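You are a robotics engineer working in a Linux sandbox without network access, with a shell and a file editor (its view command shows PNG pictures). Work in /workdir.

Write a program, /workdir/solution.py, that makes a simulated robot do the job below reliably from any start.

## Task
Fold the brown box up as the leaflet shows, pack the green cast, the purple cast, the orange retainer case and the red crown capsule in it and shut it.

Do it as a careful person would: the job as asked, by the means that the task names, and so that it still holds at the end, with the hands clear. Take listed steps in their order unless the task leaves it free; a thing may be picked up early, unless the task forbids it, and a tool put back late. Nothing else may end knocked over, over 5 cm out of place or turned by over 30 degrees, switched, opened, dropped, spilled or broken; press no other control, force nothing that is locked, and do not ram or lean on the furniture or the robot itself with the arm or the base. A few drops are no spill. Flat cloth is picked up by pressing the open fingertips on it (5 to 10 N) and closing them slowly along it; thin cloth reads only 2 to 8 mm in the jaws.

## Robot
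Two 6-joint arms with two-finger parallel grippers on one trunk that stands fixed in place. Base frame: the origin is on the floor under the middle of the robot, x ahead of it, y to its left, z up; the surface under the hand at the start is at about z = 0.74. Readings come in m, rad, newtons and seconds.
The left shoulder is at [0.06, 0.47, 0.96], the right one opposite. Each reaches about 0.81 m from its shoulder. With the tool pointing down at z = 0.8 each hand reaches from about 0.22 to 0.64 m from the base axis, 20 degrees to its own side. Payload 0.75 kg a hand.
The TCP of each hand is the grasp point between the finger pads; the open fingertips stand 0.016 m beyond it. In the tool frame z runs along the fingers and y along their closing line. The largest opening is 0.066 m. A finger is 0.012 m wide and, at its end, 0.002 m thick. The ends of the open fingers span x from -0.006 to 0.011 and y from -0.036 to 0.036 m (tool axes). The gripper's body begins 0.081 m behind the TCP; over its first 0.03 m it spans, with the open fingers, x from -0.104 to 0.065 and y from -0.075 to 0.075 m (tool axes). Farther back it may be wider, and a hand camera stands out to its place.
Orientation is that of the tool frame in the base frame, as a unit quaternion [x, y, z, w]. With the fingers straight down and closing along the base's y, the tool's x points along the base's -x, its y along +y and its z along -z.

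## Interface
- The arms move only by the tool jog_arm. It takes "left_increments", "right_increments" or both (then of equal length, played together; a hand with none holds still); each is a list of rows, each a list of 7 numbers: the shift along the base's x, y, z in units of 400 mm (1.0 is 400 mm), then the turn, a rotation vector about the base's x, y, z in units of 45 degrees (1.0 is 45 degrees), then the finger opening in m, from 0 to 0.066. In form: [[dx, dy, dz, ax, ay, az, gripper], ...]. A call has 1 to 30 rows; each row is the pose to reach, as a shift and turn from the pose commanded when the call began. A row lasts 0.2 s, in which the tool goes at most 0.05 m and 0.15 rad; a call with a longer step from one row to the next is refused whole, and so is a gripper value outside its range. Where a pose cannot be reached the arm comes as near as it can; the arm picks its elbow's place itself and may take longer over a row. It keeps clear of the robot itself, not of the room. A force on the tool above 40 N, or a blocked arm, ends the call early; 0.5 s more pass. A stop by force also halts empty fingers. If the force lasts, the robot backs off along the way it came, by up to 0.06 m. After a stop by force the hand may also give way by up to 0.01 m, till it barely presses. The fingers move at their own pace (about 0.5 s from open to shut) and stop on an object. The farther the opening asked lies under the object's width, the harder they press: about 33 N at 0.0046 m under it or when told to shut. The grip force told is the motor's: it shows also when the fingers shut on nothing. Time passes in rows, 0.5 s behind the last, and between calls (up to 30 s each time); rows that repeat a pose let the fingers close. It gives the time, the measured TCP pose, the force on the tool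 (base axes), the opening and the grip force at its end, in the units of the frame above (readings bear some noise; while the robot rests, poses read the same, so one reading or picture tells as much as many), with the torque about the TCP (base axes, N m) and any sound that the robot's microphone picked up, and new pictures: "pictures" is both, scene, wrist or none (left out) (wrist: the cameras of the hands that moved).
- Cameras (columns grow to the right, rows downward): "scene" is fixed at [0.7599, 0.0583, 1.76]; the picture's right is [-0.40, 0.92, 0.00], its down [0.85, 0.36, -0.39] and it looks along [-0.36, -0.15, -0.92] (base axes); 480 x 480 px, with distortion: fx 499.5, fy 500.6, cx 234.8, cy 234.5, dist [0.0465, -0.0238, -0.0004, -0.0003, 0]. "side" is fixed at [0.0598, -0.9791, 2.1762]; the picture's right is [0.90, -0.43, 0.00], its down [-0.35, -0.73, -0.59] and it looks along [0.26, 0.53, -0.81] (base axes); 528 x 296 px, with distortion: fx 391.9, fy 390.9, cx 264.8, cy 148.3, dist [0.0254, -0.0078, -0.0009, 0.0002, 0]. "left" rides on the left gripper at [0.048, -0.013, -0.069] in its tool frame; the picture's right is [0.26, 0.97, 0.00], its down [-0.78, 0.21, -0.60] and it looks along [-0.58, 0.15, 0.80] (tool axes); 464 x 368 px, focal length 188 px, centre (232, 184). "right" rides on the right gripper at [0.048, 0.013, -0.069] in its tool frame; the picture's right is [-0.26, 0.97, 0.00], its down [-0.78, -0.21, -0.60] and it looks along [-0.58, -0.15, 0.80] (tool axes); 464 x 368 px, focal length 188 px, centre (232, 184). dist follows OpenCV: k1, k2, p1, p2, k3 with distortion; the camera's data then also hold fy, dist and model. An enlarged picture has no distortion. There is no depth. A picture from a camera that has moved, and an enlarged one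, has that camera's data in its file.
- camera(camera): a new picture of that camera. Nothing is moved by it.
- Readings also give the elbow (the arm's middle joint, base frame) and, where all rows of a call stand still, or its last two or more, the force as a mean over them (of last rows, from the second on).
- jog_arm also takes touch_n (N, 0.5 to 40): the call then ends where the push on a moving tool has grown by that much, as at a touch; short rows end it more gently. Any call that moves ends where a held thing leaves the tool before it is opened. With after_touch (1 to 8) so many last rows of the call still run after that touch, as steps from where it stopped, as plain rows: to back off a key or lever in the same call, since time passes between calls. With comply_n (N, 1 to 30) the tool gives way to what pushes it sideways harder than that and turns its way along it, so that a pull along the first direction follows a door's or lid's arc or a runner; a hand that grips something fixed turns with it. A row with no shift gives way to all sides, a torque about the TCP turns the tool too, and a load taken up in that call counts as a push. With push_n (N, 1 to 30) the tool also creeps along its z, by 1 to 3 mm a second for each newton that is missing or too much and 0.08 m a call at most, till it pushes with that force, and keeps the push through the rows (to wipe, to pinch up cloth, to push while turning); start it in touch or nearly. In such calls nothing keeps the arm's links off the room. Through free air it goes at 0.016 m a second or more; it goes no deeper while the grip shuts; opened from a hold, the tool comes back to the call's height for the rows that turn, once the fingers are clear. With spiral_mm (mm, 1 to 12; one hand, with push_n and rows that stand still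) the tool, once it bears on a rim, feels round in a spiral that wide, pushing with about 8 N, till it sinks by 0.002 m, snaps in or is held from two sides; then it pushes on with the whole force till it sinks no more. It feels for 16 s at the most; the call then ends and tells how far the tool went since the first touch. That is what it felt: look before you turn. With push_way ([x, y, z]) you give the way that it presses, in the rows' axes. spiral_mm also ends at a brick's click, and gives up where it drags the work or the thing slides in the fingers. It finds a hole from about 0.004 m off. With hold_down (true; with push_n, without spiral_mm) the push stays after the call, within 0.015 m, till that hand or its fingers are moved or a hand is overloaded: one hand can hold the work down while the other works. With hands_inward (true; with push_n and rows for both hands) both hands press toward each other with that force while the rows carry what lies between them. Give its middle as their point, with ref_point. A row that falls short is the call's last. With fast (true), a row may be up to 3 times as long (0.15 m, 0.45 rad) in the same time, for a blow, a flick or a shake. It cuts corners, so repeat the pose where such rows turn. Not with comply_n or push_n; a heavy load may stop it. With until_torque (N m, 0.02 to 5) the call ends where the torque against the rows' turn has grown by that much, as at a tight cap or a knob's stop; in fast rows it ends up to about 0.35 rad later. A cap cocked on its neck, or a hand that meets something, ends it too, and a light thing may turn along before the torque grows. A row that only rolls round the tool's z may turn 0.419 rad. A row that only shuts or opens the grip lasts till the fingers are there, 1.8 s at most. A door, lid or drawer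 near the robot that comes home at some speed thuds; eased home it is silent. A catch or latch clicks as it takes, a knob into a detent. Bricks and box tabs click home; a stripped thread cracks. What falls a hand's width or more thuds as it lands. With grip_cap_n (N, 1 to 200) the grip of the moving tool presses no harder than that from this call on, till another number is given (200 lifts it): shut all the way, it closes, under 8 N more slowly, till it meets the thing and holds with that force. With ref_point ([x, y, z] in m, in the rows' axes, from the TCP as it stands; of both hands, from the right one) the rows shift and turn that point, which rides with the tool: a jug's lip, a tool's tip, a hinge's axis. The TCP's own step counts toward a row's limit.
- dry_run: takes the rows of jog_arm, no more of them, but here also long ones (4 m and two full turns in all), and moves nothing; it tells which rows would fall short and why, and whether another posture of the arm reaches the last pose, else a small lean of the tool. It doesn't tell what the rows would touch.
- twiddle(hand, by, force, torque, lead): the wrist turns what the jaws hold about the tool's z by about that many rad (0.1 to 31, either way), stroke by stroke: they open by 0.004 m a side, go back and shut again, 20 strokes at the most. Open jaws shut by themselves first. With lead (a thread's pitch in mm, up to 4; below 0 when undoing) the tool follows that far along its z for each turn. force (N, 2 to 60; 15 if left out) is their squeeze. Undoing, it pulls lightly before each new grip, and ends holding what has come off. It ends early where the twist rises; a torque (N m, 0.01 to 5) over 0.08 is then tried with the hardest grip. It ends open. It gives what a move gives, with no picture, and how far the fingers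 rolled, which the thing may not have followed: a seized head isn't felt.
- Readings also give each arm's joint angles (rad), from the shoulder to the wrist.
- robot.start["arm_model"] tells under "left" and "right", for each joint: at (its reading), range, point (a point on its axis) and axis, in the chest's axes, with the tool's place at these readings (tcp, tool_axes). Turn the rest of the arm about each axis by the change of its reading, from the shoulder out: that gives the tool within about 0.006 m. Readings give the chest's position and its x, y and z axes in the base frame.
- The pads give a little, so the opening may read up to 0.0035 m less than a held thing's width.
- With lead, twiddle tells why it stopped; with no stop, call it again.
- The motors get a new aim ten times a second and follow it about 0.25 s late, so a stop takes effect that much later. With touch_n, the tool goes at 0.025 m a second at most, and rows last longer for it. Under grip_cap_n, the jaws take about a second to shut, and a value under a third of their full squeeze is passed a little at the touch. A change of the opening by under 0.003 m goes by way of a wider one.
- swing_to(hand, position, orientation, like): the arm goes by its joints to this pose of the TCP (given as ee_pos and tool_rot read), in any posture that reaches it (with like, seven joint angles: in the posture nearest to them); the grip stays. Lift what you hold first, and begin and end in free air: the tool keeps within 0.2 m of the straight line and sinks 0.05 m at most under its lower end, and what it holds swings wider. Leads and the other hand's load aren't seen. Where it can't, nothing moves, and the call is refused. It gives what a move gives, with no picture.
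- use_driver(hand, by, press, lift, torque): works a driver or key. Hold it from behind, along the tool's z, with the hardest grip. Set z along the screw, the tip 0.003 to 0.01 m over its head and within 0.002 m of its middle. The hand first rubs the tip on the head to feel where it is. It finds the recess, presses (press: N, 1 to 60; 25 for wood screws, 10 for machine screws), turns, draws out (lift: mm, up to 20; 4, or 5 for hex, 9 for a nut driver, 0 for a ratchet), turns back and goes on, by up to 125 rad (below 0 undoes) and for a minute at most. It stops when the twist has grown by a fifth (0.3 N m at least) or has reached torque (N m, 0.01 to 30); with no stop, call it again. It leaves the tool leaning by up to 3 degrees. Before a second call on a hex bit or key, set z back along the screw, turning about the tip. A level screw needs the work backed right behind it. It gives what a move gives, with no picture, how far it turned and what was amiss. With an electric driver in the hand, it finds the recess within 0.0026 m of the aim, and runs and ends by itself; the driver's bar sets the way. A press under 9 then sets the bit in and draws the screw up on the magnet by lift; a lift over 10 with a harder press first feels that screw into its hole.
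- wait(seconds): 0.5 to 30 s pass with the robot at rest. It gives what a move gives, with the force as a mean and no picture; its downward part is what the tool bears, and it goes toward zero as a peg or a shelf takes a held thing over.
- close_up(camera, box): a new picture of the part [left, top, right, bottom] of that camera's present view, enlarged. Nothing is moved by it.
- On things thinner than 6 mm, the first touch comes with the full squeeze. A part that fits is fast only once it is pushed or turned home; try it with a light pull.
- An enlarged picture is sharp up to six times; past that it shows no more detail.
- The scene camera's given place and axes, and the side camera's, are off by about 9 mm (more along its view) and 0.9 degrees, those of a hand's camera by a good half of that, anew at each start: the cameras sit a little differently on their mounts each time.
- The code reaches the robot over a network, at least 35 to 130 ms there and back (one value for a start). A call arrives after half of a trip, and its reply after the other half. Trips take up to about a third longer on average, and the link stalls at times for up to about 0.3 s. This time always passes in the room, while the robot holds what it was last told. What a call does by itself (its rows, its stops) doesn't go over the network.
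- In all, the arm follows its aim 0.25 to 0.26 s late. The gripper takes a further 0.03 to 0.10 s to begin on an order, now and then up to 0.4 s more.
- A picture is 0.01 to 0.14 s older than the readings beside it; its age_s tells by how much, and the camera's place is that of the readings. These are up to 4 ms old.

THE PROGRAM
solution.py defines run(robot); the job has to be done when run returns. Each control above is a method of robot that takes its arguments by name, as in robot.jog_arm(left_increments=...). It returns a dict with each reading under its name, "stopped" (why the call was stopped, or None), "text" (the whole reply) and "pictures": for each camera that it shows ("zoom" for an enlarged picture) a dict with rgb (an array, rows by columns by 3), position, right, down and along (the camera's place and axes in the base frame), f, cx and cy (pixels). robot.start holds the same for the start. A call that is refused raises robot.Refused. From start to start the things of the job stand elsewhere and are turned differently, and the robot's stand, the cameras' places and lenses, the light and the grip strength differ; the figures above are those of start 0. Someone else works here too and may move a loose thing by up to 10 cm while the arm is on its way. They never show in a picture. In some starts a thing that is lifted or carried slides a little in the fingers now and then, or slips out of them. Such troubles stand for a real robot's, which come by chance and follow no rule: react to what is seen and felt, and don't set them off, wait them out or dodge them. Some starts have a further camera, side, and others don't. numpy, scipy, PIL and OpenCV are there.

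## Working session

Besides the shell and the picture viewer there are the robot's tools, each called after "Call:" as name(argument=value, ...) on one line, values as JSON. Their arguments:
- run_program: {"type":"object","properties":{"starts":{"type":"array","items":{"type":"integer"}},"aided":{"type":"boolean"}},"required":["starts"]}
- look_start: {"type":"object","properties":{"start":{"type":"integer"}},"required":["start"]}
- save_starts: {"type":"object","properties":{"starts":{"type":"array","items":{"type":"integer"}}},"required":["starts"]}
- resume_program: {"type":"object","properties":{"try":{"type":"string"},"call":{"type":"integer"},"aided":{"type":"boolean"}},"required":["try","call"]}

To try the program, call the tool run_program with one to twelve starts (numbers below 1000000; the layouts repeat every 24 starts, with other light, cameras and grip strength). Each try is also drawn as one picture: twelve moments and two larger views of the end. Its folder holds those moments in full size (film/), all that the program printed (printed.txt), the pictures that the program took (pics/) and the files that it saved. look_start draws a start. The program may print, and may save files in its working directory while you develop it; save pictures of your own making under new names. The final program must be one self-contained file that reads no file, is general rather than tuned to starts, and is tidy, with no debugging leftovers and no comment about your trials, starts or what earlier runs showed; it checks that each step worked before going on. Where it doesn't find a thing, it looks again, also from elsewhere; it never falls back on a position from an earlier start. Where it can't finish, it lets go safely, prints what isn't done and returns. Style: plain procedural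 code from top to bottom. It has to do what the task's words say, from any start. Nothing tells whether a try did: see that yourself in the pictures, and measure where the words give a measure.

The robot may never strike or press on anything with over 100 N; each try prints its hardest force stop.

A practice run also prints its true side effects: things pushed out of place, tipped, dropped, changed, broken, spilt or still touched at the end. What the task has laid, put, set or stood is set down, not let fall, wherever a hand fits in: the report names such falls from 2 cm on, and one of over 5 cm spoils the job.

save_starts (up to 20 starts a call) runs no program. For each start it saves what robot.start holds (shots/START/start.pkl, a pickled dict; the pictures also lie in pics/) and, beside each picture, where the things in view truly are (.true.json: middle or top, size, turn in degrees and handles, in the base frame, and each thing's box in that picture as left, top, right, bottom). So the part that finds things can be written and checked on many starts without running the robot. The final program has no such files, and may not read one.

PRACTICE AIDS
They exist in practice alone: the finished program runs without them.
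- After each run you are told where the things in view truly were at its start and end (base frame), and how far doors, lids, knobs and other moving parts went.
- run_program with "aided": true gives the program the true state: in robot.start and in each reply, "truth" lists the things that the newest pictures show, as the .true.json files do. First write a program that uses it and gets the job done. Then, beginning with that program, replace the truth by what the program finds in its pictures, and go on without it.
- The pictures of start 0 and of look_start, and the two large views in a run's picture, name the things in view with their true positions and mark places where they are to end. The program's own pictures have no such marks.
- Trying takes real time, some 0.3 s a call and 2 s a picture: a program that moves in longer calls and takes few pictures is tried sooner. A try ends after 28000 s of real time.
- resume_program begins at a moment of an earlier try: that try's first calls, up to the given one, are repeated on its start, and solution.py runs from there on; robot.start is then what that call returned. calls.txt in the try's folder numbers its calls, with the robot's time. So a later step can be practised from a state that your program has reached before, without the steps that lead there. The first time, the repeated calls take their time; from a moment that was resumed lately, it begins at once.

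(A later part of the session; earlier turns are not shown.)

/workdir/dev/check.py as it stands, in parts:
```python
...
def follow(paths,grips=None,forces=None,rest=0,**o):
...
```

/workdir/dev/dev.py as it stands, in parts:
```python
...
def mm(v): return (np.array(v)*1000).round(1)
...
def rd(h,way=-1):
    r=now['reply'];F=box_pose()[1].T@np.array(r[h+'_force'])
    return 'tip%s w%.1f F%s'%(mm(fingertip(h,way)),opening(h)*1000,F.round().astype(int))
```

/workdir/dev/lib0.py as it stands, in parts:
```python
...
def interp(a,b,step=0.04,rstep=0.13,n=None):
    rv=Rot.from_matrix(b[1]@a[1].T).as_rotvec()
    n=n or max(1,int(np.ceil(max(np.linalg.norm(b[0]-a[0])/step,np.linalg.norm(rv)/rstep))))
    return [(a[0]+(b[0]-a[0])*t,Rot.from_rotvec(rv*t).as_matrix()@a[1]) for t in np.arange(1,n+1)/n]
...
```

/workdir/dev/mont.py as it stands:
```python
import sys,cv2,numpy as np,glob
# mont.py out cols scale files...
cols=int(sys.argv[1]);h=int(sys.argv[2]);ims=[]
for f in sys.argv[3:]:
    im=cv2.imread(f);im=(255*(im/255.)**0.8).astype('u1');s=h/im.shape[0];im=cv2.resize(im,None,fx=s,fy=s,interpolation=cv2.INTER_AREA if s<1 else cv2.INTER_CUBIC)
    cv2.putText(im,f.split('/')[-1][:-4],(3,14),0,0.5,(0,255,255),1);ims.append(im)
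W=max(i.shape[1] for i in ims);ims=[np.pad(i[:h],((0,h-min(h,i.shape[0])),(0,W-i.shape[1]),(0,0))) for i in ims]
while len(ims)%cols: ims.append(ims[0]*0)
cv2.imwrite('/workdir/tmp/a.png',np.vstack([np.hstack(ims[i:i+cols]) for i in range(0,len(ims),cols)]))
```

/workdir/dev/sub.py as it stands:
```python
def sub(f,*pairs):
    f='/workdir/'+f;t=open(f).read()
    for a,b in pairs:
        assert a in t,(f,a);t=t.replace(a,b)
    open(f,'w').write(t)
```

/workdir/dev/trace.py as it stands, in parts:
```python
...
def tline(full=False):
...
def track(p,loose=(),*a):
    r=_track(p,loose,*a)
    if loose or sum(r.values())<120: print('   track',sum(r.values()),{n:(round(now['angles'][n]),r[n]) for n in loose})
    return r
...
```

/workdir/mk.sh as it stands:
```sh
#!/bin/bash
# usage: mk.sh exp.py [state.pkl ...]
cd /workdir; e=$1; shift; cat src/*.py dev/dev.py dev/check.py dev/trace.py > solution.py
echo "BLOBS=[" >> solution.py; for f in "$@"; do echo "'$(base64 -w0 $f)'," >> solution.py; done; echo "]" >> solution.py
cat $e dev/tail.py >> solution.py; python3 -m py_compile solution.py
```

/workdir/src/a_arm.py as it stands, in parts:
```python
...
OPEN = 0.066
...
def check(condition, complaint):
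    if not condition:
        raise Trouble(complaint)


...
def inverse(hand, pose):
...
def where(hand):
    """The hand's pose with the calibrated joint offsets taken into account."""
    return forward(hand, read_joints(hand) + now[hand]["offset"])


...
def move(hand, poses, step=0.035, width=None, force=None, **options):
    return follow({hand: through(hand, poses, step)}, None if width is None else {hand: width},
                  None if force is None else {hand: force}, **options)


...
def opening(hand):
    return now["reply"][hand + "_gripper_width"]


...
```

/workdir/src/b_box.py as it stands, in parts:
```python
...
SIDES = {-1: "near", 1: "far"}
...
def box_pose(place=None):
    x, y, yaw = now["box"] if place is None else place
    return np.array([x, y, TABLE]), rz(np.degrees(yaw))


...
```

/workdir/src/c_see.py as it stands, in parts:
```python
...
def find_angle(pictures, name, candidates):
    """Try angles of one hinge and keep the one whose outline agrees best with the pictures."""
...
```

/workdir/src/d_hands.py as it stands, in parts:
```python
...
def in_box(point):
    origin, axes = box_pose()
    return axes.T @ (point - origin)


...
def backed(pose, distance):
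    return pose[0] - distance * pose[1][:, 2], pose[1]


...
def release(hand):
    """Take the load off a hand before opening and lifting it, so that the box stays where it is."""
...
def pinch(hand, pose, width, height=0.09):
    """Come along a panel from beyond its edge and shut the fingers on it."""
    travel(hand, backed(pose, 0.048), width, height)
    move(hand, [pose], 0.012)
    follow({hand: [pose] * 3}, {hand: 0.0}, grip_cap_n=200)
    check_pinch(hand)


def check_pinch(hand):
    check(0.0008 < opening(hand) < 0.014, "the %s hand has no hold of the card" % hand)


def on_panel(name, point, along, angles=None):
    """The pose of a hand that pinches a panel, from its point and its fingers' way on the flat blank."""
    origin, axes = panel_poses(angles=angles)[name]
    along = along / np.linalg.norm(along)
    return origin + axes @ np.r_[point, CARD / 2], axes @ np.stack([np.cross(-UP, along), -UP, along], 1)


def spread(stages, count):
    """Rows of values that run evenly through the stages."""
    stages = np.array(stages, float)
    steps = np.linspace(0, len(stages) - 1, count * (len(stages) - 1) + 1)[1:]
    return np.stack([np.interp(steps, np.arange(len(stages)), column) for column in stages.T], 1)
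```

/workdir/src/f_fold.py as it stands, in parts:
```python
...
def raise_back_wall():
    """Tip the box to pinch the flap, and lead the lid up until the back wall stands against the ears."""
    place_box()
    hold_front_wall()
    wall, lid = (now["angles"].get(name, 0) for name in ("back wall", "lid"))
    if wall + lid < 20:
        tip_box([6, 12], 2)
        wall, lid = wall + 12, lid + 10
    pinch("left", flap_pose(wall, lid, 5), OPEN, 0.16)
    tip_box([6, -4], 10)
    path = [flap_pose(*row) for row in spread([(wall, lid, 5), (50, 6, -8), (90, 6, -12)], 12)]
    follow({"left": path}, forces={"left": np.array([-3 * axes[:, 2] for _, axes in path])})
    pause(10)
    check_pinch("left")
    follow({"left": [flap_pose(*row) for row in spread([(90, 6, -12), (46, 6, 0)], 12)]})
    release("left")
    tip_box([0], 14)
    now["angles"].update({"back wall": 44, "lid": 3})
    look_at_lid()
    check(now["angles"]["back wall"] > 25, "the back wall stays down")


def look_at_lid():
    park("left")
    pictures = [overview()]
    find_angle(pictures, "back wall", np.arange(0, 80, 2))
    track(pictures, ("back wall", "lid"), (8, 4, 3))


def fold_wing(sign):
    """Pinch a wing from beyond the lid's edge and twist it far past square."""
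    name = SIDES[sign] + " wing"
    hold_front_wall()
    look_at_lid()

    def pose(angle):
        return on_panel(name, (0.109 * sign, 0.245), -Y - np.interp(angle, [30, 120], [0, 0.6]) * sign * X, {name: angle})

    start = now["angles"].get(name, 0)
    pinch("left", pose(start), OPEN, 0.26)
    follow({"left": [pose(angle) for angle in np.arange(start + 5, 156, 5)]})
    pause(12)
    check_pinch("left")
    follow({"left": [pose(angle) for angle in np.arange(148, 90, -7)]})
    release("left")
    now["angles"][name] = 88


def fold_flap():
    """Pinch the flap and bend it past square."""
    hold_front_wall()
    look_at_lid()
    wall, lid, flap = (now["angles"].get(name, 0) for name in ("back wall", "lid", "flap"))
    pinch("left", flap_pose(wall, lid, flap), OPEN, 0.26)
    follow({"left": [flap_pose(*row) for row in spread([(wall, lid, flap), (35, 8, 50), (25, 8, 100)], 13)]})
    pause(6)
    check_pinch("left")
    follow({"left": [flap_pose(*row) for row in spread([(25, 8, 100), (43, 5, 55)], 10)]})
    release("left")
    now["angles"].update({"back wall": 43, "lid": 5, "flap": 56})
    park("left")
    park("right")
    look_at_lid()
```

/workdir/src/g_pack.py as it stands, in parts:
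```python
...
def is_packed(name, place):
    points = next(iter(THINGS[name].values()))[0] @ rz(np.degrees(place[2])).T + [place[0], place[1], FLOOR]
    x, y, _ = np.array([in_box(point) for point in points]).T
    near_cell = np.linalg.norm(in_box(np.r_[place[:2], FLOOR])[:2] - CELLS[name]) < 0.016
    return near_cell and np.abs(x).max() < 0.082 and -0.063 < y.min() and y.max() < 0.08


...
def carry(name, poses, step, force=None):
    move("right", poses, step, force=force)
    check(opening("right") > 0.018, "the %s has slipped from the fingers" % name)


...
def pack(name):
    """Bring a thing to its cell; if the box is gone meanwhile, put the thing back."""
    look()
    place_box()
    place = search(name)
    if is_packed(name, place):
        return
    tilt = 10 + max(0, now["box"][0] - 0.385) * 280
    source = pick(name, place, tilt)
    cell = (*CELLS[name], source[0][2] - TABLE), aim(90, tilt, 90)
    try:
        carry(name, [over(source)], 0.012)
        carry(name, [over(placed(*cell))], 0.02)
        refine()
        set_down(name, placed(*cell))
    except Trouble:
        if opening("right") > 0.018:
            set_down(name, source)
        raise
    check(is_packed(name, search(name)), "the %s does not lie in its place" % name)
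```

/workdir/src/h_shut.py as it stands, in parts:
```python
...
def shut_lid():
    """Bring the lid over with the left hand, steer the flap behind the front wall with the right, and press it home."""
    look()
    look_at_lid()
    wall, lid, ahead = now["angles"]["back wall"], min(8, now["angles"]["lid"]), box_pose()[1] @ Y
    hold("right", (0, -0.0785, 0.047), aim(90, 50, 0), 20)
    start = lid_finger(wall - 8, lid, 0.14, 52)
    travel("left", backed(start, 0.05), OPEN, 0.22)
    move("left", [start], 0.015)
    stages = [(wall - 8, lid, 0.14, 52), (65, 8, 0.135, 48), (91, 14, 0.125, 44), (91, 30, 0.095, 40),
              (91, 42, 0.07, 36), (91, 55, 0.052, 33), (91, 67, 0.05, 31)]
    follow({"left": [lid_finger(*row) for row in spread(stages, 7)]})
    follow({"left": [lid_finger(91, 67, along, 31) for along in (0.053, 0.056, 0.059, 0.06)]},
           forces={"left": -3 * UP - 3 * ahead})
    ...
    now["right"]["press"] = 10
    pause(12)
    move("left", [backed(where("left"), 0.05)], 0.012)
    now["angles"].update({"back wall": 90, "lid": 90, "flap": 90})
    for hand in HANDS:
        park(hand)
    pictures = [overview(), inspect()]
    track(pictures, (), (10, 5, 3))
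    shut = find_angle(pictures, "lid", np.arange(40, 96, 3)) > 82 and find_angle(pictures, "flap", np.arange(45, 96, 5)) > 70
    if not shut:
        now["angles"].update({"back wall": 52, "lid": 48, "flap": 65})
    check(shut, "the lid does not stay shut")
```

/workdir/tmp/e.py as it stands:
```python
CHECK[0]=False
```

```bash
cd /workdir && for s in 4; do echo == $s; sed -n '/## pack the green/,/## shut/p' runs/047_start$s/log.txt | grep -v 'MARK\|   pinch' | cut -c1-150; done
```

```text
== 4
## pack the green cast
   look  (375.9 -32.6 -52.2) d(0 1 -0.0)
   find_thing green cast ((439.8 -324.4 4) 7.3)  
   find_thing green cast ((434.4 -315.6 3.03) 0.8)  
   find_thing green cast ((432.1 -312.8 3.01) 0.7)  
   grip right 54.2  
   pick green cast ((433.5 -311.1 0.75) ((-122.8 -0.99 29.6) (-0.98 126.1 173.8) (-176.1 -7.5 -0.98)))  d(0 1 -0.0)
   refine   d(0 1 0.0) gre@[-39  36  77] y88 t1 bw=41
   grip right 66.1  
   grip right 66.1  
   set_down green cast   d(-2 1 0.0) gre@[-42  33  17] y88 t0
   find_thing green cast ((336.7 4.3 3.08) 0.3)  
  => True d(-2 1 0.0) bw=40 iw=96
## pack the purple cast
   look  (374.3 -31.9 -52.2) d(-0 -0 -0.0)
   find_thing purple cast ((336.3 -220.8 3.07) 1.0)  
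   find_thing purple cast ((337.9 -221.2 3.05) 1.0)  
   grip right 54.2  
   pick purple cast ((339.3 -218.7 0.75) ((-90.0 -1.00 25.2) (-0.98 93.0 176.5) (-178.0 -8.8 -0.98)))  d(-0 -0 -0.0)
   >> stopped in row 11 (right hand): the held thing left the tool; the commanded pose is now the measured one
   refine   d(-1 -0 -0.1) pur@[ 33 -31  17] y83 t0
Trying to pack the purple cast: the purple cast has slipped from the fingers.
   match 0.88
   look  (374.4 -31.9 -51.9) d(-0 -0 -0.0)
   match 0.88
   look  (374.4 -31.9 -52.0) d(-0 -0 -0.0)
   find_thing purple cast ( inf)  
   find_thing purple cast ((407.2 -64.8 3.02) 2.6)  
   find_thing purple cast ((404.7 -3.3 3.08) 11.0)  
   find_thing purple cast ((405.9 -62.8 2.93) 2.3)  
   find_thing purple cast ((406.3 -52.2 5) 16.4)  
   find_thing purple cast ((395.6 -64.6 1.59) 1.9)  
   find_thing purple cast ((406.6 -64.7 3.01) 2.2)  
   find_thing purple cast ((406.1 -62.6 2.98) 1.3)  
   grip right 54.2  
   pick purple cast ((407.5 -60.5 0.75) ((-156.9 -0.99 36.1) (-0.97 160.9 175.7) (-179.2 -7.5 -0.98)))  d(-0 -0 -0.0)
   refine   d(-1 -1 -0.1) pur@[37 33 77] y89 t0
   grip right 65.8  
   grip right 66.1  
   set_down purple cast   d(0 -1 -0.1) pur@[36 37 17] y88 t0
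   find_thing purple cast ((413.0 5.0 3.09) 1.4)  
   find_thing purple cast ((413.7 3.7 3.14) 2.3)  
   find_thing purple cast ((410.9 14.5 3.09) 1.4)  
   find_thing purple cast ((413.3 7.1 3.11) 1.8)  
   find_thing purple cast ((417.3 -4.9 21) 16.5)  
   find_thing purple cast ((405.8 -9.6 1.11) 8.5)  
  => True d(0 -1 -0.1)
## pack the orange retainer case
   match 0.88
   look  (375.1 -31.4 -49.3) d(-0 -1 -0.2)
   find_thing orange retainer case ((328.0 -306.2 3.03) 1.1)  
   find_thing orange retainer case ((328.5 -306.4 3.02) 0.5)  
   grip right 47.9  
   pick orange retainer case ((330.7 -303.7 0.75) ((-109.6 -0.99 23.6) (-0.98 112.1 173.3) (-174.9 -4.1 -0.98)))  d(-0 -1 -0.2)
   refine   d(-0 -1 -0.1) ora@[-37 -32  77] y87 t0
   grip right 59.8  
   grip right 65.8  
   set_down orange retainer case   d(-0 -1 -0.1) ora@[-38 -30  16] y87 t0
   find_thing orange retainer case ((335.5 -57.5 3.05) 1.0)  
  => True d(-0 -1 -0.1) ns=89
## pack the red crown capsule
   match 0.88
   look  (375.2 -31.4 -49.6) d(-0 -1 -0.2)
   find_thing red crown capsule ((459.0 -441.6 5) 11.5)  
   find_thing red crown capsule ((409.5 25.7 490.4) 11.2)  
   find_thing red crown capsule ((437.3 -224.5 1.44) 0.6)  
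   find_thing red crown capsule ((438.7 -225.4 -100.4) 0.4)  
   grip right 39.2  
   pick red crown capsule ((439.5 -221.9 0.75) ((-89.5 -1.00 20.3) (-0.98 91.7 179.5) (-180.6 -3.8 -0.98)))  d(-0 -1 -0.2)
   refine   d(-0 -1 -0.2) red@[ 38 -30  74] y88 t0
   grip right 51.1  
   grip right 66.1  
   set_down red crown capsule   d(-0 -1 -0.2) red@[ 37 -31  14] y87 t0
   find_thing red crown capsule ((410.4 -63.3 1.51) 0.5)  
  => True d(-0 -1 -0.2)
## shut the lid
```

```bash
cd /workdir && for s in 20; do echo == $s; sed -n '/## shut the lid/,$p' runs/047_start$s/log.txt | cut -c1-200; done; for s in 4 10 13 18 20 23; do echo == $s; sed -n '/## shut the lid/,$p' runs/047_start$s/log.txt | grep -m3 'find_angle [lf]\|Trying\|=>' | tr '\n' ' ' | cut -c1-200; echo;  sed -n '/## shut the lid/,$p' runs/047_start$s/log.txt | grep -A4 -m1 Trying | grep look | cut -c1-220 ; grep 'MARK 1[0-9]' runs/047_start$s/log.txt | awk '{printf "%s:%s ",$2,$4}'; echo; done; ls runs/047_start20/pics | tail -8; ls runs/047_start20
```

```text
== 20
## shut the lid
   match 0.81
   look  (387.9 -20.9 -43.2) d(5 -6 -0.5)
   find_angle back wall 40  
   track 258 {'back wall': (41, 9), 'lid': (0, 23)}
   refine   d(5 -5 -0.4)
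   track 147 {'lid': (69, 31), 'flap': (58, 32)}
   find_angle lid 88  
   find_angle flap 75  
  => True d(4 -7 -0.5) gre@[-33  31  17] y-95 t0 pur@[43 30 17] y-90 t0 ora@[-34 -34  16] y-92 t0 red@[ 43 -35  14] y-93 t0 flap=84 lid=95 fw=88
MARK 19 t 1145.1
The box is packed and shut.
== 4
   find_angle lid 88      find_angle flap 70   Trying to shut the lid: the lid does not stay shut. 

   look  (373.5 -65.6 -61.3) d(2 25 -0.5) gre@[-40  58  17] y87 t0 pur@[37 62 17] y87 t0 ora@[-38  -4  16] y86 t0 red@[37 -5 14] y87 t0 flap=87
10:676.2 11:723.6 12:758.5 13:798.2 14:841.1 15:868.2 16:966.6 17:998.7 18:1032.3 19:1257.4 
== 10
   find_angle lid 88      find_angle flap 65   Trying to shut the lid: the lid does not stay shut. 

   look  (375.1 -64.0 -40.3) d(-0 24 -0.7) gre@[-42  61  17] y-93 t0 pur@[36 66 17] y-91 t0 ora@[-41  -1  16] y-93 t0 red@[36  0 14] y-93 t0 flap=87
10:710.1 11:758.6 12:794.9 13:835.4 14:878.9 15:905.2 16:935.7 17:966.4 18:998.1 
== 13
   find_angle lid 88      find_angle flap 65   Trying to shut the lid: the lid does not stay shut. 

   look  (377.2 -56.3 -38.2) d(-2 23 0.2) gre@[-43  65  17] y-95 t0 pur@[32 69 17] y-92 t0 ora@[-44  -9  16] y-92 t0 red@[32 -8 14] y-91 t0 flap=88
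10:619.6 11:665.8 12:814.8 13:853.7 14:895.6 15:920.0 16:969.2 17:999.1 18:1029.7 
== 18
   find_angle lid 88      find_angle flap 70   Trying to shut the lid: the lid does not stay shut. 

   look  (370.4 -67.0 -72.2) d(5 28 0.1) gre@[-36  64  17] y-94 t0 pur@[39 67 17] y-91 t0 ora@[-37  -2  16] y-94 t0 red@[39  0 14] y-94 t0 flap=85
   look  (370.5 -67.0 -72.2) d(5 28 0.1)
10:733.7 11:782.1 12:908.3 13:949.0 14:992.6 15:1019.0 16:1072.0 17:1103.7 18:1135.0 19:1439.5 
== 20
   find_angle lid 88      find_angle flap 75     => True d(4 -7 -0.5) gre@[-33  31  17] y-95 t0 pur@[43 30 17] y-90 t0 ora@[-34 -34  16] y-92 t0 red@[ 43 -35  14] y-93 t0 flap=84 lid=95 fw=88 

10:628.6 11:676.0 12:829.1 13:870.6 14:914.0 15:940.4 16:992.3 17:1036.1 18:1069.1 19:1145.1 
== 23
   find_angle lid 88      find_angle flap 65   Trying to shut the lid: the lid does not stay shut. 

   look  (379.6 -56.4 -86.1) d(3 23 -0.1) gre@[-37  58  17] y-95 t0 pur@[39 60 17] y-92 t0 ora@[-37  -7  16] y-95 t0 red@[39 -4 14] y-96 t0 flap=84
10:642.8 11:689.7 12:754.2 13:795.5 14:837.7 15:862.2 16:911.5 17:944.1 18:974.0 
661_zoom.json
661_zoom.png
674_zoom.json
674_zoom.png
677_right.json
677_right.png
678_zoom.json
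678_zoom.png
calls.txt
film
film.png
log.txt
pics
printed.txt
solution.py
state_01.pkl
state_02.pkl
state_03.pkl
state_04.pkl
state_05.pkl
state_06.pkl
state_07.pkl
state_08.pkl
state_09.pkl
state_10.pkl
state_11.pkl
state_12.pkl
state_13.pkl
state_14.pkl
state_15.pkl
state_16.pkl
state_17.pkl
state_18.pkl
state_19.pkl
```

```bash
cd /workdir && ls runs/047_start20/film runs/047_start20/pics | tail -30 | tr '\n' ' '; python3 dev/mont.py 2 560 runs/047_start20/pics/674_zoom.png runs/047_start20/pics/677_right.png; cat dev/off.py
```

```text
633_zoom.json 633_zoom.png 634_zoom.json 634_zoom.png 640_zoom.json 640_zoom.png 641_right.json 641_right.png 642_zoom.json 642_zoom.png 645_scene.json 645_scene.png 646_zoom.json 646_zoom.png 647_zoom.json 647_zoom.png 648_zoom.json 648_zoom.png 652_zoom.json 652_zoom.png 653_zoom.json 653_zoom.png 661_zoom.json 661_zoom.png 674_zoom.json 674_zoom.png 677_right.json 677_right.png 678_zoom.json 678_zoom.png # offline helpers: load(run, state), pic(run, file)
import sys,pickle,json,cv2,numpy as np
sys.path.insert(0,'/workdir')
import solution as s
now=s.now
def load(run,st):
    now.update(pickle.load(open(f'/workdir/runs/{run}/state_{st}.pkl','rb')))
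def pic(run,name,camera=None):
    p=json.load(open(f'/workdir/runs/{run}/pics/{name}.json'));p['rgb']=cv2.imread(f'/workdir/runs/{run}/pics/{name}.png')[...,::-1].copy()
    c=name.split('_')[1];p['camera']=camera or ('scene' if c=='zoom' else c)
    p['smooth']=cv2.GaussianBlur(p['rgb'].astype('f4'),(0,0),0.7)
    if p['camera'] in s.HANDS:
        lens,la=s.given_pose(p);n=now[p['camera']]['lens'];a=la@n[1].T;p['joints']=s.inverse(p['camera'],(lens-a@n[0],a))
    return p
```

View /workdir/tmp/a.png

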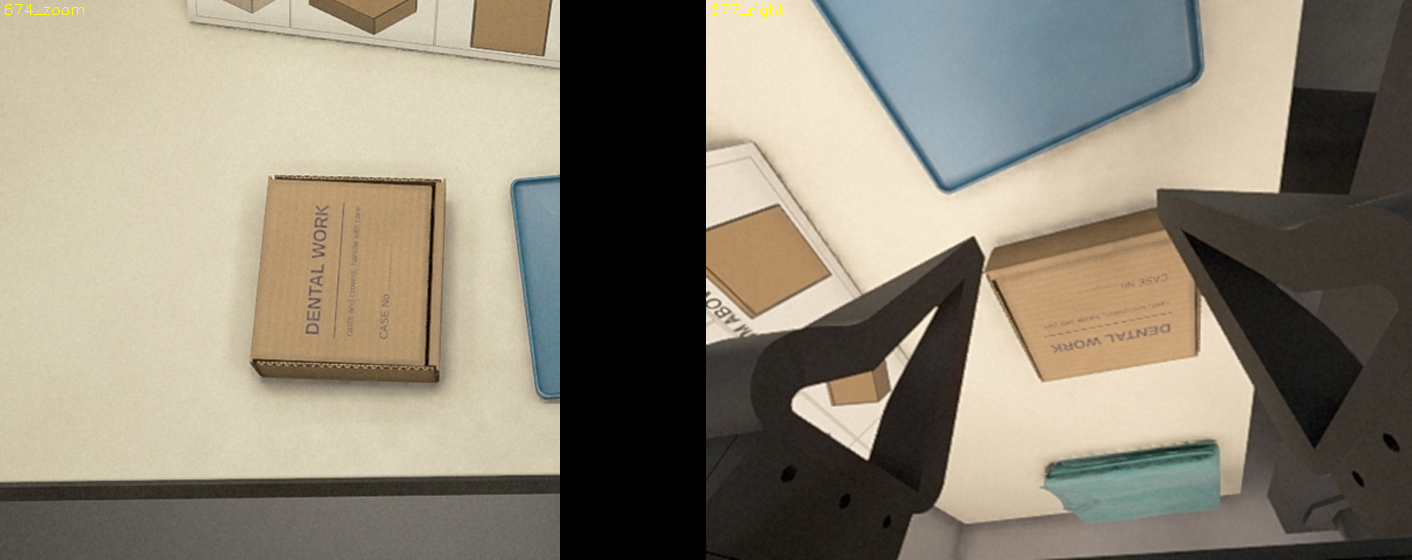

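```bash
cd /workdir && cat > tmp/w.py <<'E'
import sys;sys.path.insert(0,'/workdir')
import numpy as np,solution as s
now=s.now
for sign in (1,-1):
  name=s.SIDES[sign]+' wing'
  for bx,by,yaw in ((0.385,-0.025,-3),(0.373,-0.013,0),(0.373,-0.037,-6),(0.397,-0.013,-6),(0.397,-0.037,0)):
    out=[]
    for bw in (34,38,42,48):
        now['box']=np.array([bx,by,np.radians(yaw)]);now['angles']={'back wall':bw,'lid':0}
        Q=np.array([s.inverse('left',s.on_panel(name,(0.109*sign,0.245),-s.Y-np.interp(a,[30,120],[0,0.6])*sign*s.X,{name:a})) for a in range(0,156,5)])
        out.append('%d: roll %.2f..%.2f q3 %.2f pitch %.2f..%.2f'%(bw,Q[0,5],np.unwrap(Q[:,5])[-1],np.abs(Q[:,3]).max(),Q[:,4].min(),Q[:,4].max()))
    print(sign,bx,by,yaw,' | '.join(out))
E
python3 tmp/w.py; for s in 4 10 18 20 23; do sed -n '/## raise the back wall/,/## pack the green/p' runs/047_start$s/log.txt | grep '=>\|>>\|fw=1\|nw=1\|flap=9\|flap=10' | cut -c1-260; echo; done
```

```text
1 0.385 -0.025 -3 34: roll 0.55..3.82 q3 1.91 pitch 0.32..1.13 | 38: roll 0.45..3.59 q3 1.68 pitch 0.26..1.12 | 42: roll 0.34..3.16 q3 1.26 pitch 0.21..1.13 | 48: roll 0.16..2.30 q3 0.86 pitch 0.23..1.17
1 0.373 -0.013 0 34: roll 0.64..4.01 q3 2.14 pitch 0.28..1.06 | 38: roll 0.53..3.82 q3 1.96 pitch 0.22..1.04 | 42: roll 0.41..3.36 q3 1.51 pitch 0.16..1.04 | 48: roll 0.21..2.11 q3 0.91 pitch 0.17..1.08
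1 0.373 -0.037 -6 34: roll 0.52..3.76 q3 1.83 pitch 0.35..1.16 | 38: roll 0.43..3.52 q3 1.60 pitch 0.29..1.15 | 42: roll 0.32..3.13 q3 1.20 pitch 0.24..1.16 | 48: roll 0.15..2.37 q3 0.84 pitch 0.25..1.20
1 0.397 -0.013 -6 34: roll 0.49..3.68 q3 1.69 pitch 0.41..1.23 | 38: roll 0.41..3.47 q3 1.48 pitch 0.35..1.22 | 42: roll 0.31..3.16 q3 1.18 pitch 0.30..1.23 | 48: roll 0.16..2.57 q3 0.82 pitch 0.29..1.26
1 0.397 -0.037 0 34: roll 0.55..3.88 q3 2.04 pitch 0.26..1.07 | 38: roll 0.44..3.60 q3 1.77 pitch 0.20..1.07 | 42: roll 0.32..3.00 q3 1.17 pitch 0.16..1.08 | 48: roll 0.13..2.01 q3 0.87 pitch 0.22..1.14
-1 0.385 -0.025 -3 34: roll 1.09..-2.33 q3 1.63 pitch 0.59..1.27 | 38: roll 0.94..-2.44 q3 1.53 pitch 0.55..1.27 | 42: roll 0.76..-2.56 q3 1.42 pitch 0.53..1.28 | 48: roll 0.45..-2.73 q3 1.20 pitch 0.52..1.32
-1 0.373 -0.013 0 34: roll 1.18..-2.30 q3 1.77 pitch 0.52..1.20 | 38: roll 1.01..-2.42 q3 1.66 pitch 0.48..1.20 | 42: roll 0.82..-2.55 q3 1.54 pitch 0.46..1.21 | 48: roll 0.47..-2.73 q3 1.29 pitch 0.45..1.24
-1 0.373 -0.037 -6 34: roll 1.06..-2.33 q3 1.58 pitch 0.62..1.30 | 38: roll 0.91..-2.45 q3 1.48 pitch 0.58..1.30 | 42: roll 0.74..-2.56 q3 1.38 pitch 0.56..1.31 | 48: roll 0.45..-2.73 q3 1.17 pitch 0.55..1.35
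-1 0.397 -0.013 -6 34: roll 1.03..-2.32 q3 1.46 pitch 0.68..1.36 | 38: roll 0.89..-2.42 q3 1.37 pitch 0.65..1.36 | 42: roll 0.74..-2.53 q3 1.28 pitch 0.63..1.37 | 48: roll 0.48..-2.69 q3 1.11 pitch 0.62..1.40
-1 0.397 -0.037 0 34: roll 1.10..-2.36 q3 1.75 pitch 0.52..1.22 | 38: roll 0.94..-2.49 q3 1.64 pitch 0.48..1.23 | 42: roll 0.74..-2.61 q3 1.51 pitch 0.46..1.24 | 48: roll 0.40..-2.79 q3 1.25 pitch 0.47..1.28
  => True d(-0 0 -0.3) iw=98 wt=82 fs=90 fbe=86 nbe=85
   check_pinch left  w2.4 d(-1 -1 -0.3) fw=147 flap=-25 lid=-6
  => True d(-0 -3 -0.3) flap=-7 fw=88 lid=-2
   check_pinch left  w4.2 d(3 -2 -1.1) nw=143 flap=-13 lid=-14
  => True d(2 -2 -0.1) iw=97 wt=83 flap=-10 nw=85 lid=-2
   check_pinch left  w1.8 d(-1 0 -0.1) flap=99 lid=1
  => True d(0 1 -0.0) flap=54 wt=83

  => True d(-1 2 0.4) iw=98 wt=83 fs=90 fbe=86 nbe=84 bw=38
   check_pinch left  w3.4 d(-2 -1 0.4) fw=147 flap=-26 lid=-3
  => True d(-0 -4 0.4) fw=88 flap=-5 lid=1
   check_pinch left  w3.7 d(-0 -0 -0.8) nw=144 flap=-17 lid=-15
  => True d(-0 -0 0.2) flap=-4 nw=86 lid=-3
   check_pinch left  w1.9 d(-1 2 0.2) flap=100 lid=2
  => True d(-1 2 0.0) flap=56

  => True d(2 4 0.4) iw=97 wt=84 fs=90 ns=89 fbe=85 nbe=85 bw=39
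   check_pinch left  w2.4 d(2 3 1.1) fw=147 flap=-29 lid=-1
  => True d(3 3 0.1) iw=96 wt=85 flap=-6 fw=88
   check_pinch left  w4.5 d(6 1 -0.4) nw=142 flap=-12 lid=-18
  => True d(5 2 0.6) flap=-9 nw=84 lid=-8
   check_pinch left  w1.8 d(2 4 0.8) flap=99 lid=-4
  => True d(3 4 0.5) flap=55 lid=-6

  => True d(5 -6 -0.5) iw=96 fw=90 wt=84 fs=90 fbe=86 nbe=85
   >> left hand out of reach, approached as far as the arm can: row 1 (row 1: joint 6 at its end (1 is at the shoulder); short by 0.007 m and 0.07 rad)
   check_pinch left  w2.2 d(4 -5 -0.4) fw=146 flap=-30 lid=-4
  => True d(5 -5 -0.4) iw=95 wt=86 flap=-15 fw=87
   check_pinch left  w3.4 d(6 -6 -1.4) nw=145 lid=-11
  => True d(6 -6 -0.4) nw=87 lid=-2
   check_pinch left  w1.8 d(4 -6 -0.2) flap=100 lid=1
  => True d(5 -6 -0.4) flap=56

  => True d(2 2 1.1) iw=98 wt=83 fs=90 fbe=86 nbe=85 bw=40
   >> left hand out of reach, approached as far as the arm can: row 1 (row 1: joint 6 at its end (1 is at the shoulder); short by 0.003 m and 0.052 rad)
   check_pinch left  w2.2 d(1 1 0.1) fw=148 flap=-29 lid=-4
  => True d(1 1 0.1) iw=96 wt=84 flap=-10 fw=88
   check_pinch left  w3.8 d(4 0 -0.4) nw=143 flap=-15 lid=-18
  => True d(3 0 0.6) iw=95 wt=85 flap=-13 nw=85 lid=-8
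   check_pinch left  w1.9 d(1 3 0.7) flap=101 lid=-4
  => True d(1 3 0.7) flap=58 lid=-6 wt=84
```

```bash
cd /workdir && PYTHONPATH=dev python3 - <<'E'
from sub import sub
sub('src/f_fold.py',('''    find_angle(pictures, "back wall", np.arange(0, 80, 2))
    track(pictures, ("back wall", "lid"), (8, 4, 3))
''','''    find_angle(pictures, "back wall", np.arange(0, 92, 2))
    track(pictures, ("back wall",), (8, 4, 3))
'''),('''    now["angles"].update({"back wall": 44, "lid": 3})''','''    now["angles"].update({"back wall": 41, "lid": 0})'''),
('''    look_at_lid()

    def pose(angle):
        return on_panel(name, (0.109 * sign, 0.245), -Y - np.interp(angle, [30, 120], [0, 0.6]) * sign * X, {name: angle})

    start = now["angles"].get(name, 0)
    pinch("left", pose(start), OPEN, 0.26)
    follow({"left": [pose(angle) for angle in np.arange(start + 5, 156, 5)]})
    pause(12)
    check_pinch("left")
    follow({"left": [pose(angle) for angle in np.arange(148, 90, -7)]})
    release("left")
    now["angles"][name] = 88
''','''    look_at_lid()

    def pose(angle, wall):
        along = -Y - np.interp(angle, [30, 120], [0, 0.6]) * sign * X
        return on_panel(name, (0.109 * sign, 0.245), along, {name: angle, "back wall": wall})

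    # The lid is led to a slope at which the wrist has room for the whole twist.
    start, slope = (now["angles"].get(name, 0), now["angles"]["back wall"]), 46 + 6 * sign
    pinch("left", pose(*start), OPEN, 0.26)
    follow({"left": [pose(*row) for row in spread([start, (start[0] / 2 + 77, slope), (155, slope)], 15)]})
    pause(12)
    check_pinch("left")
    follow({"left": [pose(*row) for row in spread([(155, slope), (92, slope - 2 * sign)], 9)]})
    release("left")
    now["angles"].update({name: 87, "lid": -3})
'''),
('''now["angles"].update({"back wall": 43, "lid": 5, "flap": 56})''','''now["angles"].update({"back wall": 41, "lid": -2, "flap": 56})'''))
sub('src/g_pack.py',('''    if is_packed(name, place):
        return
''',''))
sub('src/h_shut.py',('''    wall, lid, ahead = now["angles"]["back wall"], min(8, now["angles"]["lid"]), box_pose()[1] @ Y
''','''    wall, lid, ahead = min(53, now["angles"]["back wall"]), min(8, now["angles"]["lid"]), box_pose()[1] @ Y
'''),('''    pause(12)
    move("left", [backed(where("left"), 0.05)], 0.012)
''','''    pause(12)
    flush = in_box(where("right")[0])[2] < 0.058
    move("left", [backed(where("left"), 0.05)], 0.012)
'''),('''    shut = find_angle(pictures, "lid", np.arange(40, 96, 3)) > 82 and find_angle(pictures, "flap", np.arange(45, 96, 5)) > 70
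    if not shut:
        now["angles"].update({"back wall": 52, "lid": 48, "flap": 65})
    check(shut, "the lid does not stay shut")
''','''    lid = find_angle(pictures, "lid", np.arange(30, 96, 3))
    if lid < 55:
        now["angles"].update({"back wall": 53, "lid": 48, "flap": 65})
    check(flush and lid > 82, "the lid does not stay shut")
'''))
E
cat >> dev/trace.py <<'E'
_pause=pause
def pause(t):
    _pause(t)
    if t==12 and now['right']['grip']==0.024: print('   pressed',rd('right'),mm(in_box(where('right')[0])),tline(True))
E
cat > tmp/w.py <<'E'
import sys;sys.path.insert(0,'/workdir')
import numpy as np,solution as s
now=s.now
for sign in (1,-1):
  name=s.SIDES[sign]+' wing'
  for bx,by,yaw in ((0.385,-0.025,-3),(0.37,-0.01,1),(0.37,-0.04,-7),(0.4,-0.01,-7),(0.4,-0.04,1)):
    out=[]
    for bw in (34,44):
        now['box']=np.array([bx,by,np.radians(yaw)]);now['angles']={'back wall':bw,'lid':0};sl=46+6*sign
        Q=np.array([s.inverse('left',s.on_panel(name,(0.109*sign,0.245),-s.Y-np.interp(a,[30,120],[0,0.6])*sign*s.X,{name:a,'back wall':w})) for a,w in s.spread([(0,bw),(77,sl),(155,sl),(92,sl-2*sign)],15)])
        out.append('%d: roll %.2f..%.2f q3 %.2f pitch %.2f..%.2f dq %.2f'%(bw,np.unwrap(Q[:,5]).min(),np.unwrap(Q[:,5]).max(),np.abs(Q[:,3]).max(),Q[:,4].min(),Q[:,4].max(),np.abs(np.diff(Q,axis=0)).max()))
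    print(sign,bx,by,yaw,' | '.join(out))
E
./mk.sh tmp/e.py; python3 tmp/w.py; python3 dev/fake.py 0.3 | grep '!!\|Try'
```

```text
1 0.385 -0.025 -3 34: roll 0.61..1.96 q3 1.16 pitch 0.31..1.21 dq 0.14 | 44: roll 0.35..1.96 q3 0.95 pitch 0.31..1.21 dq 0.14
1 0.37 -0.01 1 34: roll 0.72..1.67 q3 1.24 pitch 0.26..1.10 dq 0.08 | 44: roll 0.43..1.67 q3 1.02 pitch 0.26..1.10 dq 0.08
1 0.37 -0.04 -7 34: roll 0.57..2.07 q3 1.13 pitch 0.33..1.26 dq 0.16 | 44: roll 0.33..2.07 q3 0.92 pitch 0.33..1.26 dq 0.16
1 0.4 -0.01 -7 34: roll 0.54..2.31 q3 1.07 pitch 0.36..1.32 dq 0.19 | 44: roll 0.33..2.31 q3 0.88 pitch 0.36..1.33 dq 0.19
1 0.4 -0.04 1 34: roll 0.61..1.68 q3 1.22 pitch 0.33..1.19 dq 0.08 | 44: roll 0.31..1.68 q3 0.97 pitch 0.33..1.19 dq 0.08
-1 0.385 -0.025 -3 34: roll -2.50..0.98 q3 1.60 pitch 0.54..1.28 dq 0.24 | 44: roll -2.50..0.58 q3 1.40 pitch 0.53..1.28 dq 0.19
-1 0.37 -0.01 1 34: roll -2.48..1.09 q3 1.77 pitch 0.45..1.18 dq 0.27 | 44: roll -2.48..0.64 q3 1.55 pitch 0.44..1.18 dq 0.22
-1 0.37 -0.04 -7 34: roll -2.50..0.94 q3 1.52 pitch 0.58..1.32 dq 0.22 | 44: roll -2.50..0.56 q3 1.34 pitch 0.58..1.32 dq 0.18
-1 0.4 -0.01 -7 34: roll -2.47..0.90 q3 1.38 pitch 0.67..1.39 dq 0.20 | 44: roll -2.47..0.57 q3 1.23 pitch 0.66..1.39 dq 0.17
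-1 0.4 -0.04 1 34: roll -2.56..0.99 q3 1.76 pitch 0.45..1.22 dq 0.26 | 44: roll -2.56..0.55 q3 1.50 pitch 0.45..1.22 dq 0.21
  !! left pinch<g<fold_wing reach 0.476 pitch 1.03 roll 0.37 lift 0.85 finger/far wing 2
  !! left fold_wing<do<do reach 0.531 pitch 1.21 roll 1.96 lift 0.84 finger/far wing 2
  !! left fold_wing<do<do reach 0.413 pitch 1.27 roll 2.42 lift 0.67 rail/flap 0
  !! left fold_wing<do<do reach 0.411 pitch 1.23 roll 2.37 lift 0.63 rail/flap -0
```

```bash
cd /workdir && PYTHONPATH=dev python3 - <<'E'
from sub import sub
sub('src/g_pack.py',('''    move("right", poses, step, force=force)
    check(opening("right") > 0.018, "the %s has slipped from the fingers" % name)
''','''    unhindered = move("right", poses, step, force=force)
    if not unhindered:
        pause(2)
    check(opening("right") > 0.018, "the %s has slipped from the fingers" % name)
    check(unhindered, "the %s has met something on its way" % name)
'''))
E
./mk.sh tmp/e.py; python3 dev/reach.py 30; grep -h '@' runs/047_start{10,13,18,20,23}/log.txt | grep -v 'refine\|set_down\|look\|=>' | head; for s in 4 13; do grep -B3 -A1 'stopped in row.*force' runs/047_start$s/log.txt | cut -c1-120; done; cp -r src bak/src_048
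```

```text
   pick red crown capsule ((366.4 -322.5 0.75) ((78.2 -1.00 -4.8) (-0.98 -77.8 178.1) (-177.9 -9.3 -0.98)))  d(-3 -10 -1.0) red@[ -10 -311   15] y-85 t0
   pick purple cast ((558.2 -315.8 0.75) ((-57.1 -1.00 20.5) (-0.98 59.8 171.7) (-172.6 -10.4 -0.98)))  d(2 1 0.7) pur@[ 201 -268   18] y-90 t0
   pick red crown capsule ((457.1 -322.3 0.75) ((6.8 -1.00 8.2) (-0.98 -5.2 178.2) (-178.1 -9.3 -0.98)))  d(2 2 0.7) red@[ 101 -283   15] y-90 t0
  => True d(-0 0 -0.6)
MARK 01 t 64.3
## crease the sides
   >> stopped in row 3 (right hand): the force on the tool passed its limit at 40 N (the readings are from after the sto
   look  (379.9 48.1 -422.8) d(0 -0 0.2)
  => True d(-4 -2 -0.0)
MARK 04 t 309.7
## turn in the far front ear
   >> stopped in row 10 (right hand): the force on the tool passed its limit at 40 N (the readings are from after the st
   look  (397.0 31.0 -89.0) d(-4 -2 0.1) fw=1
```

Call:
run_program(starts=[24,25,26,27,29,31,32,33,36,38,39,45], aided=true)

```text
start 24: the program ran to its end; ended at 1031 s after 569 calls; force stops 0; side effects: none; picture: runs/048_start24/film.png
truly, at the start (base frame, m): brown box middle [0.437, 0.029, 0.741], turned 0.0 degrees; green cast middle [0.442, -0.234, 0.758], turned -87.0 degrees; brown box inside top [0.437, 0.031, 0.743], turned 0.0 degrees; purple cast middle [0.549, -0.313, 0.758], turned -87.0 degrees; orange retainer case middle [0.545, -0.227, 0.757], turned -87.0 degrees; red crown capsule middle [0.449, -0.323, 0.755], turned -87.0 degrees; dispatch tray middle [0.496, -0.274, 0.746], turned -87.0 degrees; brown box left side middle [0.323, 0.029, 0.741], turned to 0.0 degrees (shut 90.0, open 0.0); brown box left back ear middle [0.324, 0.133, 0.741], turned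 to 0.0 degrees (shut 90.0, open 0.0); brown box left front ear middle [0.323, -0.077, 0.741], turned to -0.0 degrees (shut 90.0, open 0.0); brown box back wall middle [0.438, 0.133, 0.741], turned to -0.0 degrees (shut 90.0, open 0.0); teal t-shirt middle [0.436, -0.55, 0.785], its own corners (two of the hem, then the upper outer ends) [[0.48, -0.414, 0.746], [0.455, -0.55, 0.745], [0.359, -0.464, 0.747], [0.515, -0.48, 0.745]], the middle of its top edge [0.427, -0.689, 0.753], 13% lying open; brown box front wall middle [0.437, -0.075, 0.741], turned to -0.0 degrees (shut 90.0, open 0.0); brown box wall top middle [0.437, -0.101, 0.741], turned to -0.0 degrees (shut 90.0, open 0.0); brown box inner wall middle [0.437, -0.127, 0.741], turned to 0.0 degrees (shut 90.0, open 0.0); grey laundry basket middle [0.565, -0.55, 0.765], turned -90.0 degrees
truly, at the end (base frame, m): brown box middle [0.379, -0.044, 0.741], turned -2.0 degrees; green cast middle [0.34, -0.008, 0.757], turned -92.0 degrees; brown box inside top [0.379, -0.043, 0.743], turned -2.0 degrees; purple cast middle [0.416, -0.003, 0.757], turned -89.0 degrees; orange retainer case middle [0.339, -0.066, 0.763], turned -93.0 degrees; red crown capsule middle [0.413, -0.07, 0.754], turned -92.0 degrees; teal t-shirt middle [0.436, -0.55, 0.785], its own corners (two of the hem, then the upper outer ends) [[0.48, -0.414, 0.746], [0.455, -0.55, 0.745], [0.359, -0.464, 0.747], [0.515, -0.48, 0.745]], the middle of its top edge [0.427, -0.689, 0.753], 13% lying open; folded teal t-shirt middle [0.501, 0.503, 0.769], turned -89.0 degrees; folded teal t-shirt middle [0.507, 0.507, 0.749], turned -91.0 degrees; dispatch tray middle [0.496, -0.274, 0.746], turned -87.0 degrees; brown box wall top middle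 [0.376, -0.123, 0.786], turned to 93.7 degrees (shut 90.0, open 0.0); brown box left front ear middle [0.313, -0.121, 0.764], turned to 89.6 degrees (shut 90.0, open 0.0); brown box front wall middle [0.376, -0.126, 0.764], turned to 89.4 degrees (shut 90.0, open 0.0); brown box inner wall middle [0.376, -0.119, 0.764], turned to 85.3 degrees (shut 90.0, open 0.0); brown box lid flap middle [0.376, -0.115, 0.769], turned to 86.9 degrees (shut 90.0, open 0.0); grey laundry basket middle [0.565, -0.55, 0.765], turned -90.0 degrees
truly, parts that move: brown box left side turns from 90 (shut) to 0 (open) degrees: 0 at the start, -0.1 to 149.7 on the way, 89.5 at the end; brown box left back ear turns from 90 (shut) to 0 (open) degrees: 0 at the start, -41.8 to 138.4 on the way, 89.4 at the end; brown box left front ear turns from 90 (shut) to 0 (open) degrees: -0 at the start, -41.9 to 138.2 on the way, 89.6 at the end; brown box back wall turns from 90 (shut) to 0 (open) degrees: -0 at the start, -1.3 to 90.6 on the way, 87.1 at the end; brown box front wall turns from 90 (shut) to 0 (open) degrees: -0 at the start, -0.1 to 91.2 on the way, 89.4 at the end; brown box wall top turns from 90 (shut) to 0 (open) degrees: -0 at the start, -0 to 97.7 on the way, 93.7 at the end; brown box inner wall turns from 90 (shut) to 0 (open) degrees: 0 at the start, 0 to 102 on the way, 85.3 at the end; brown box lid flap turns from 90 (shut) to 0 (open) degrees: 0 at the start, -25.7 to 127.6 on the way, 86.9 at the end

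start 25: the program ran to its end; ended at 981 s after 530 calls; force stops 0; side effects: none; picture: runs/048_start25/film.png
truly, at the start (base frame, m): brown box middle [0.355, 0.014, 0.741], turned -31.0 degrees; green cast middle [0.367, -0.23, 0.758], turned -87.0 degrees; brown box inside top [0.356, 0.015, 0.743], turned -31.0 degrees; purple cast middle [0.473, -0.309, 0.758], turned -87.0 degrees; orange retainer case middle [0.47, -0.223, 0.757], turned -87.0 degrees; red crown capsule middle [0.373, -0.319, 0.755], turned -87.0 degrees; brown box front wall middle [0.301, -0.075, 0.741], turned to -0.0 degrees (shut 90.0, open 0.0); brown box right side middle [0.453, -0.045, 0.741], turned to 0.0 degrees (shut 90.0, open 0.0); brown box wall top middle [0.288, -0.098, 0.741], turned to -0.0 degrees (shut 90.0, open 0.0); brown box back wall middle [0.409, 0.103, 0.741], turned to -0.0 degrees (shut 90.0, open 0.0); brown box left side middle [0.257, 0.073, 0.741], turned to 0.0 degrees (shut 90.0, open 0.0); brown box right front ear middle [0.398, -0.136, 0.741], turned to -0.0 degrees (shut 90.0, open 0.0); brown box inner wall middle [0.275, -0.119, 0.741], turned to 0.0 degrees (shut 90.0, open 0.0); brown box left front ear middle [0.202, -0.019, 0.741], turned to -0.0 degrees (shut 90.0, open 0.0); brown box right back ear middle [0.506, 0.044, 0.741], turned to 0.0 degrees (shut 90.0, open 0.0); brown box left back ear middle [0.311, 0.161, 0.741], turned to 0.0 degrees (shut 90.0, open 0.0)
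truly, at the end (base frame, m): brown box middle [0.379, -0.041, 0.741], turned -3.0 degrees; green cast middle [0.342, -0.005, 0.757], turned -93.0 degrees; brown box inside top [0.379, -0.039, 0.743], turned -3.0 degrees; purple cast middle [0.418, -0.006, 0.757], turned -90.0 degrees; orange retainer case middle [0.339, -0.067, 0.756], turned -94.0 degrees; red crown capsule middle [0.416, -0.07, 0.754], turned -93.0 degrees; teal t-shirt middle [0.386, -0.55, 0.785], its own corners (two of the hem, then the upper outer ends) [[0.43, -0.414, 0.746], [0.405, -0.55, 0.745], [0.309, -0.464, 0.747], [0.465, -0.48, 0.745]], the middle of its top edge [0.377, -0.689, 0.753], 13% lying open; folded teal t-shirt middle [0.451, 0.503, 0.769], turned -89.0 degrees; folded teal t-shirt middle [0.457, 0.507, 0.749], turned -91.0 degrees; dispatch tray middle [0.421, -0.269, 0.746], turned -87.0 degrees; grey laundry basket middle [0.515, -0.55, 0.765], turned -90.0 degrees; brown box wall top middle [0.375, -0.119, 0.786], turned to 93.8 degrees (shut 90.0, open 0.0); brown box left front ear middle [0.312, -0.116, 0.764], turned to 89.6 degrees (shut 90.0, open 0.0); brown box front wall middle [0.375, -0.123, 0.764], turned to 89.4 degrees (shut 90.0, open 0.0); brown box lid flap middle [0.376, -0.111, 0.771], turned to 87.4 degrees (shut 90.0, open 0.0); brown box inner wall middle [0.375, -0.116, 0.764], turned to 85.3 degrees (shut 90.0, open 0.0)
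truly, parts that move: brown box front wall turns from 90 (shut) to 0 (open) degrees: -0 at the start, -0.1 to 90.7 on the way, 89.4 at the end; brown box right side turns from 90 (shut) to 0 (open) degrees: 0 at the start, 0 to 158.8 on the way, 89.8 at the end; brown box wall top turns from 90 (shut) to 0 (open) degrees: -0 at the start, -0 to 97.3 on the way, 93.8 at the end; brown box back wall turns from 90 (shut) to 0 (open) degrees: -0 at the start, -1.3 to 90.6 on the way, 87.1 at the end; brown box left side turns from 90 (shut) to 0 (open) degrees: 0 at the start, -0.1 to 146.7 on the way, 89.8 at the end; brown box right front ear turns from 90 (shut) to 0 (open) degrees: -0 at the start, -72.9 to 137.4 on the way, 89.6 at the end; brown box inner wall turns from 90 (shut) to 0 (open) degrees: 0 at the start, 0 to 111 on the way, 85.3 at the end; brown box left front ear turns from 90 (shut) to 0 (open) degrees: -0 at the start, -29 to 138 on the way, 89.6 at the end

start 26: the program ran to its end; ended at 1054 s after 561 calls; force stops 0; side effects: none; picture: runs/048_start26/film.png
truly, at the start (base frame, m): brown box middle [0.468, 0.043, 0.741], turned 1.0 degrees; green cast middle [0.374, -0.24, 0.758], turned -89.0 degrees; brown box inside top [0.468, 0.044, 0.743], turned 1.0 degrees; purple cast middle [0.477, -0.322, 0.758], turned -89.0 degrees; orange retainer case middle [0.477, -0.236, 0.757], turned -89.0 degrees; red crown capsule middle [0.377, -0.329, 0.755], turned -89.0 degrees; brown box left side middle [0.354, 0.04, 0.741], turned to 0.0 degrees (shut 90.0, open 0.0); brown box left back ear middle [0.351, 0.143, 0.741], turned to 0.0 degrees (shut 90.0, open 0.0); brown box left front ear middle [0.356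, -0.067, 0.741], turned to -0.0 degrees (shut 90.0, open 0.0); brown box back wall middle [0.465, 0.147, 0.741], turned to -0.0 degrees (shut 90.0, open 0.0); brown box front wall middle [0.47, -0.062, 0.741], turned to -0.0 degrees (shut 90.0, open 0.0); brown box wall top middle [0.471, -0.087, 0.741], turned to -0.0 degrees (shut 90.0, open 0.0); brown box left lid wing middle [0.359, 0.246, 0.741], turned to 0.0 degrees (shut 90.0, open 0.0); brown box inner wall middle [0.472, -0.113, 0.741], turned to 0.0 degrees (shut 90.0, open 0.0); dispatch tray middle [0.426, -0.281, 0.746], turned -89.0 degrees; brown box lid middle [0.463, 0.246, 0.741], turned to 0.0 degrees (shut 90.0, open 0.0)
truly, at the end (base frame, m): brown box middle [0.383, -0.029, 0.741], turned -4.0 degrees; green cast middle [0.348, 0.01, 0.757], turned -96.0 degrees; brown box inside top [0.383, -0.027, 0.743], turned -4.0 degrees; purple cast middle [0.422, 0.005, 0.757], turned -90.0 degrees; orange retainer case middle [0.341, -0.055, 0.756], turned -94.0 degrees; red crown capsule middle [0.419, -0.056, 0.754], turned -94.0 degrees; teal t-shirt middle [0.436, -0.55, 0.785], its own corners (two of the hem, then the upper outer ends) [[0.48, -0.414, 0.746], [0.454, -0.55, 0.745], [0.359, -0.464, 0.747], [0.515, -0.48, 0.745]], the middle of its top edge [0.427, -0.69, 0.753], 13% lying open; dispatch tray middle [0.426, -0.281, 0.746], turned -89.0 degrees; folded teal t-shirt middle [0.501, 0.505, 0.769], turned -90.0 degrees; folded teal t-shirt middle [0.507, 0.507, 0.749], turned -91.0 degrees; brown box wall top middle [0.378, -0.108, 0.787], turned to 83.1 degrees (shut 90.0, open 0.0); brown box left front ear middle [0.315, -0.103, 0.764], turned to 89.6 degrees (shut 90.0, open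 0.0); brown box front wall middle [0.377, -0.111, 0.764], turned to 89.4 degrees (shut 90.0, open 0.0); grey laundry basket middle [0.565, -0.55, 0.765], turned -90.0 degrees; brown box inner wall middle [0.378, -0.104, 0.765], turned to 95.9 degrees (shut 90.0, open 0.0); brown box lid flap middle [0.378, -0.1, 0.768], turned to 87.7 degrees (shut 90.0, open 0.0)
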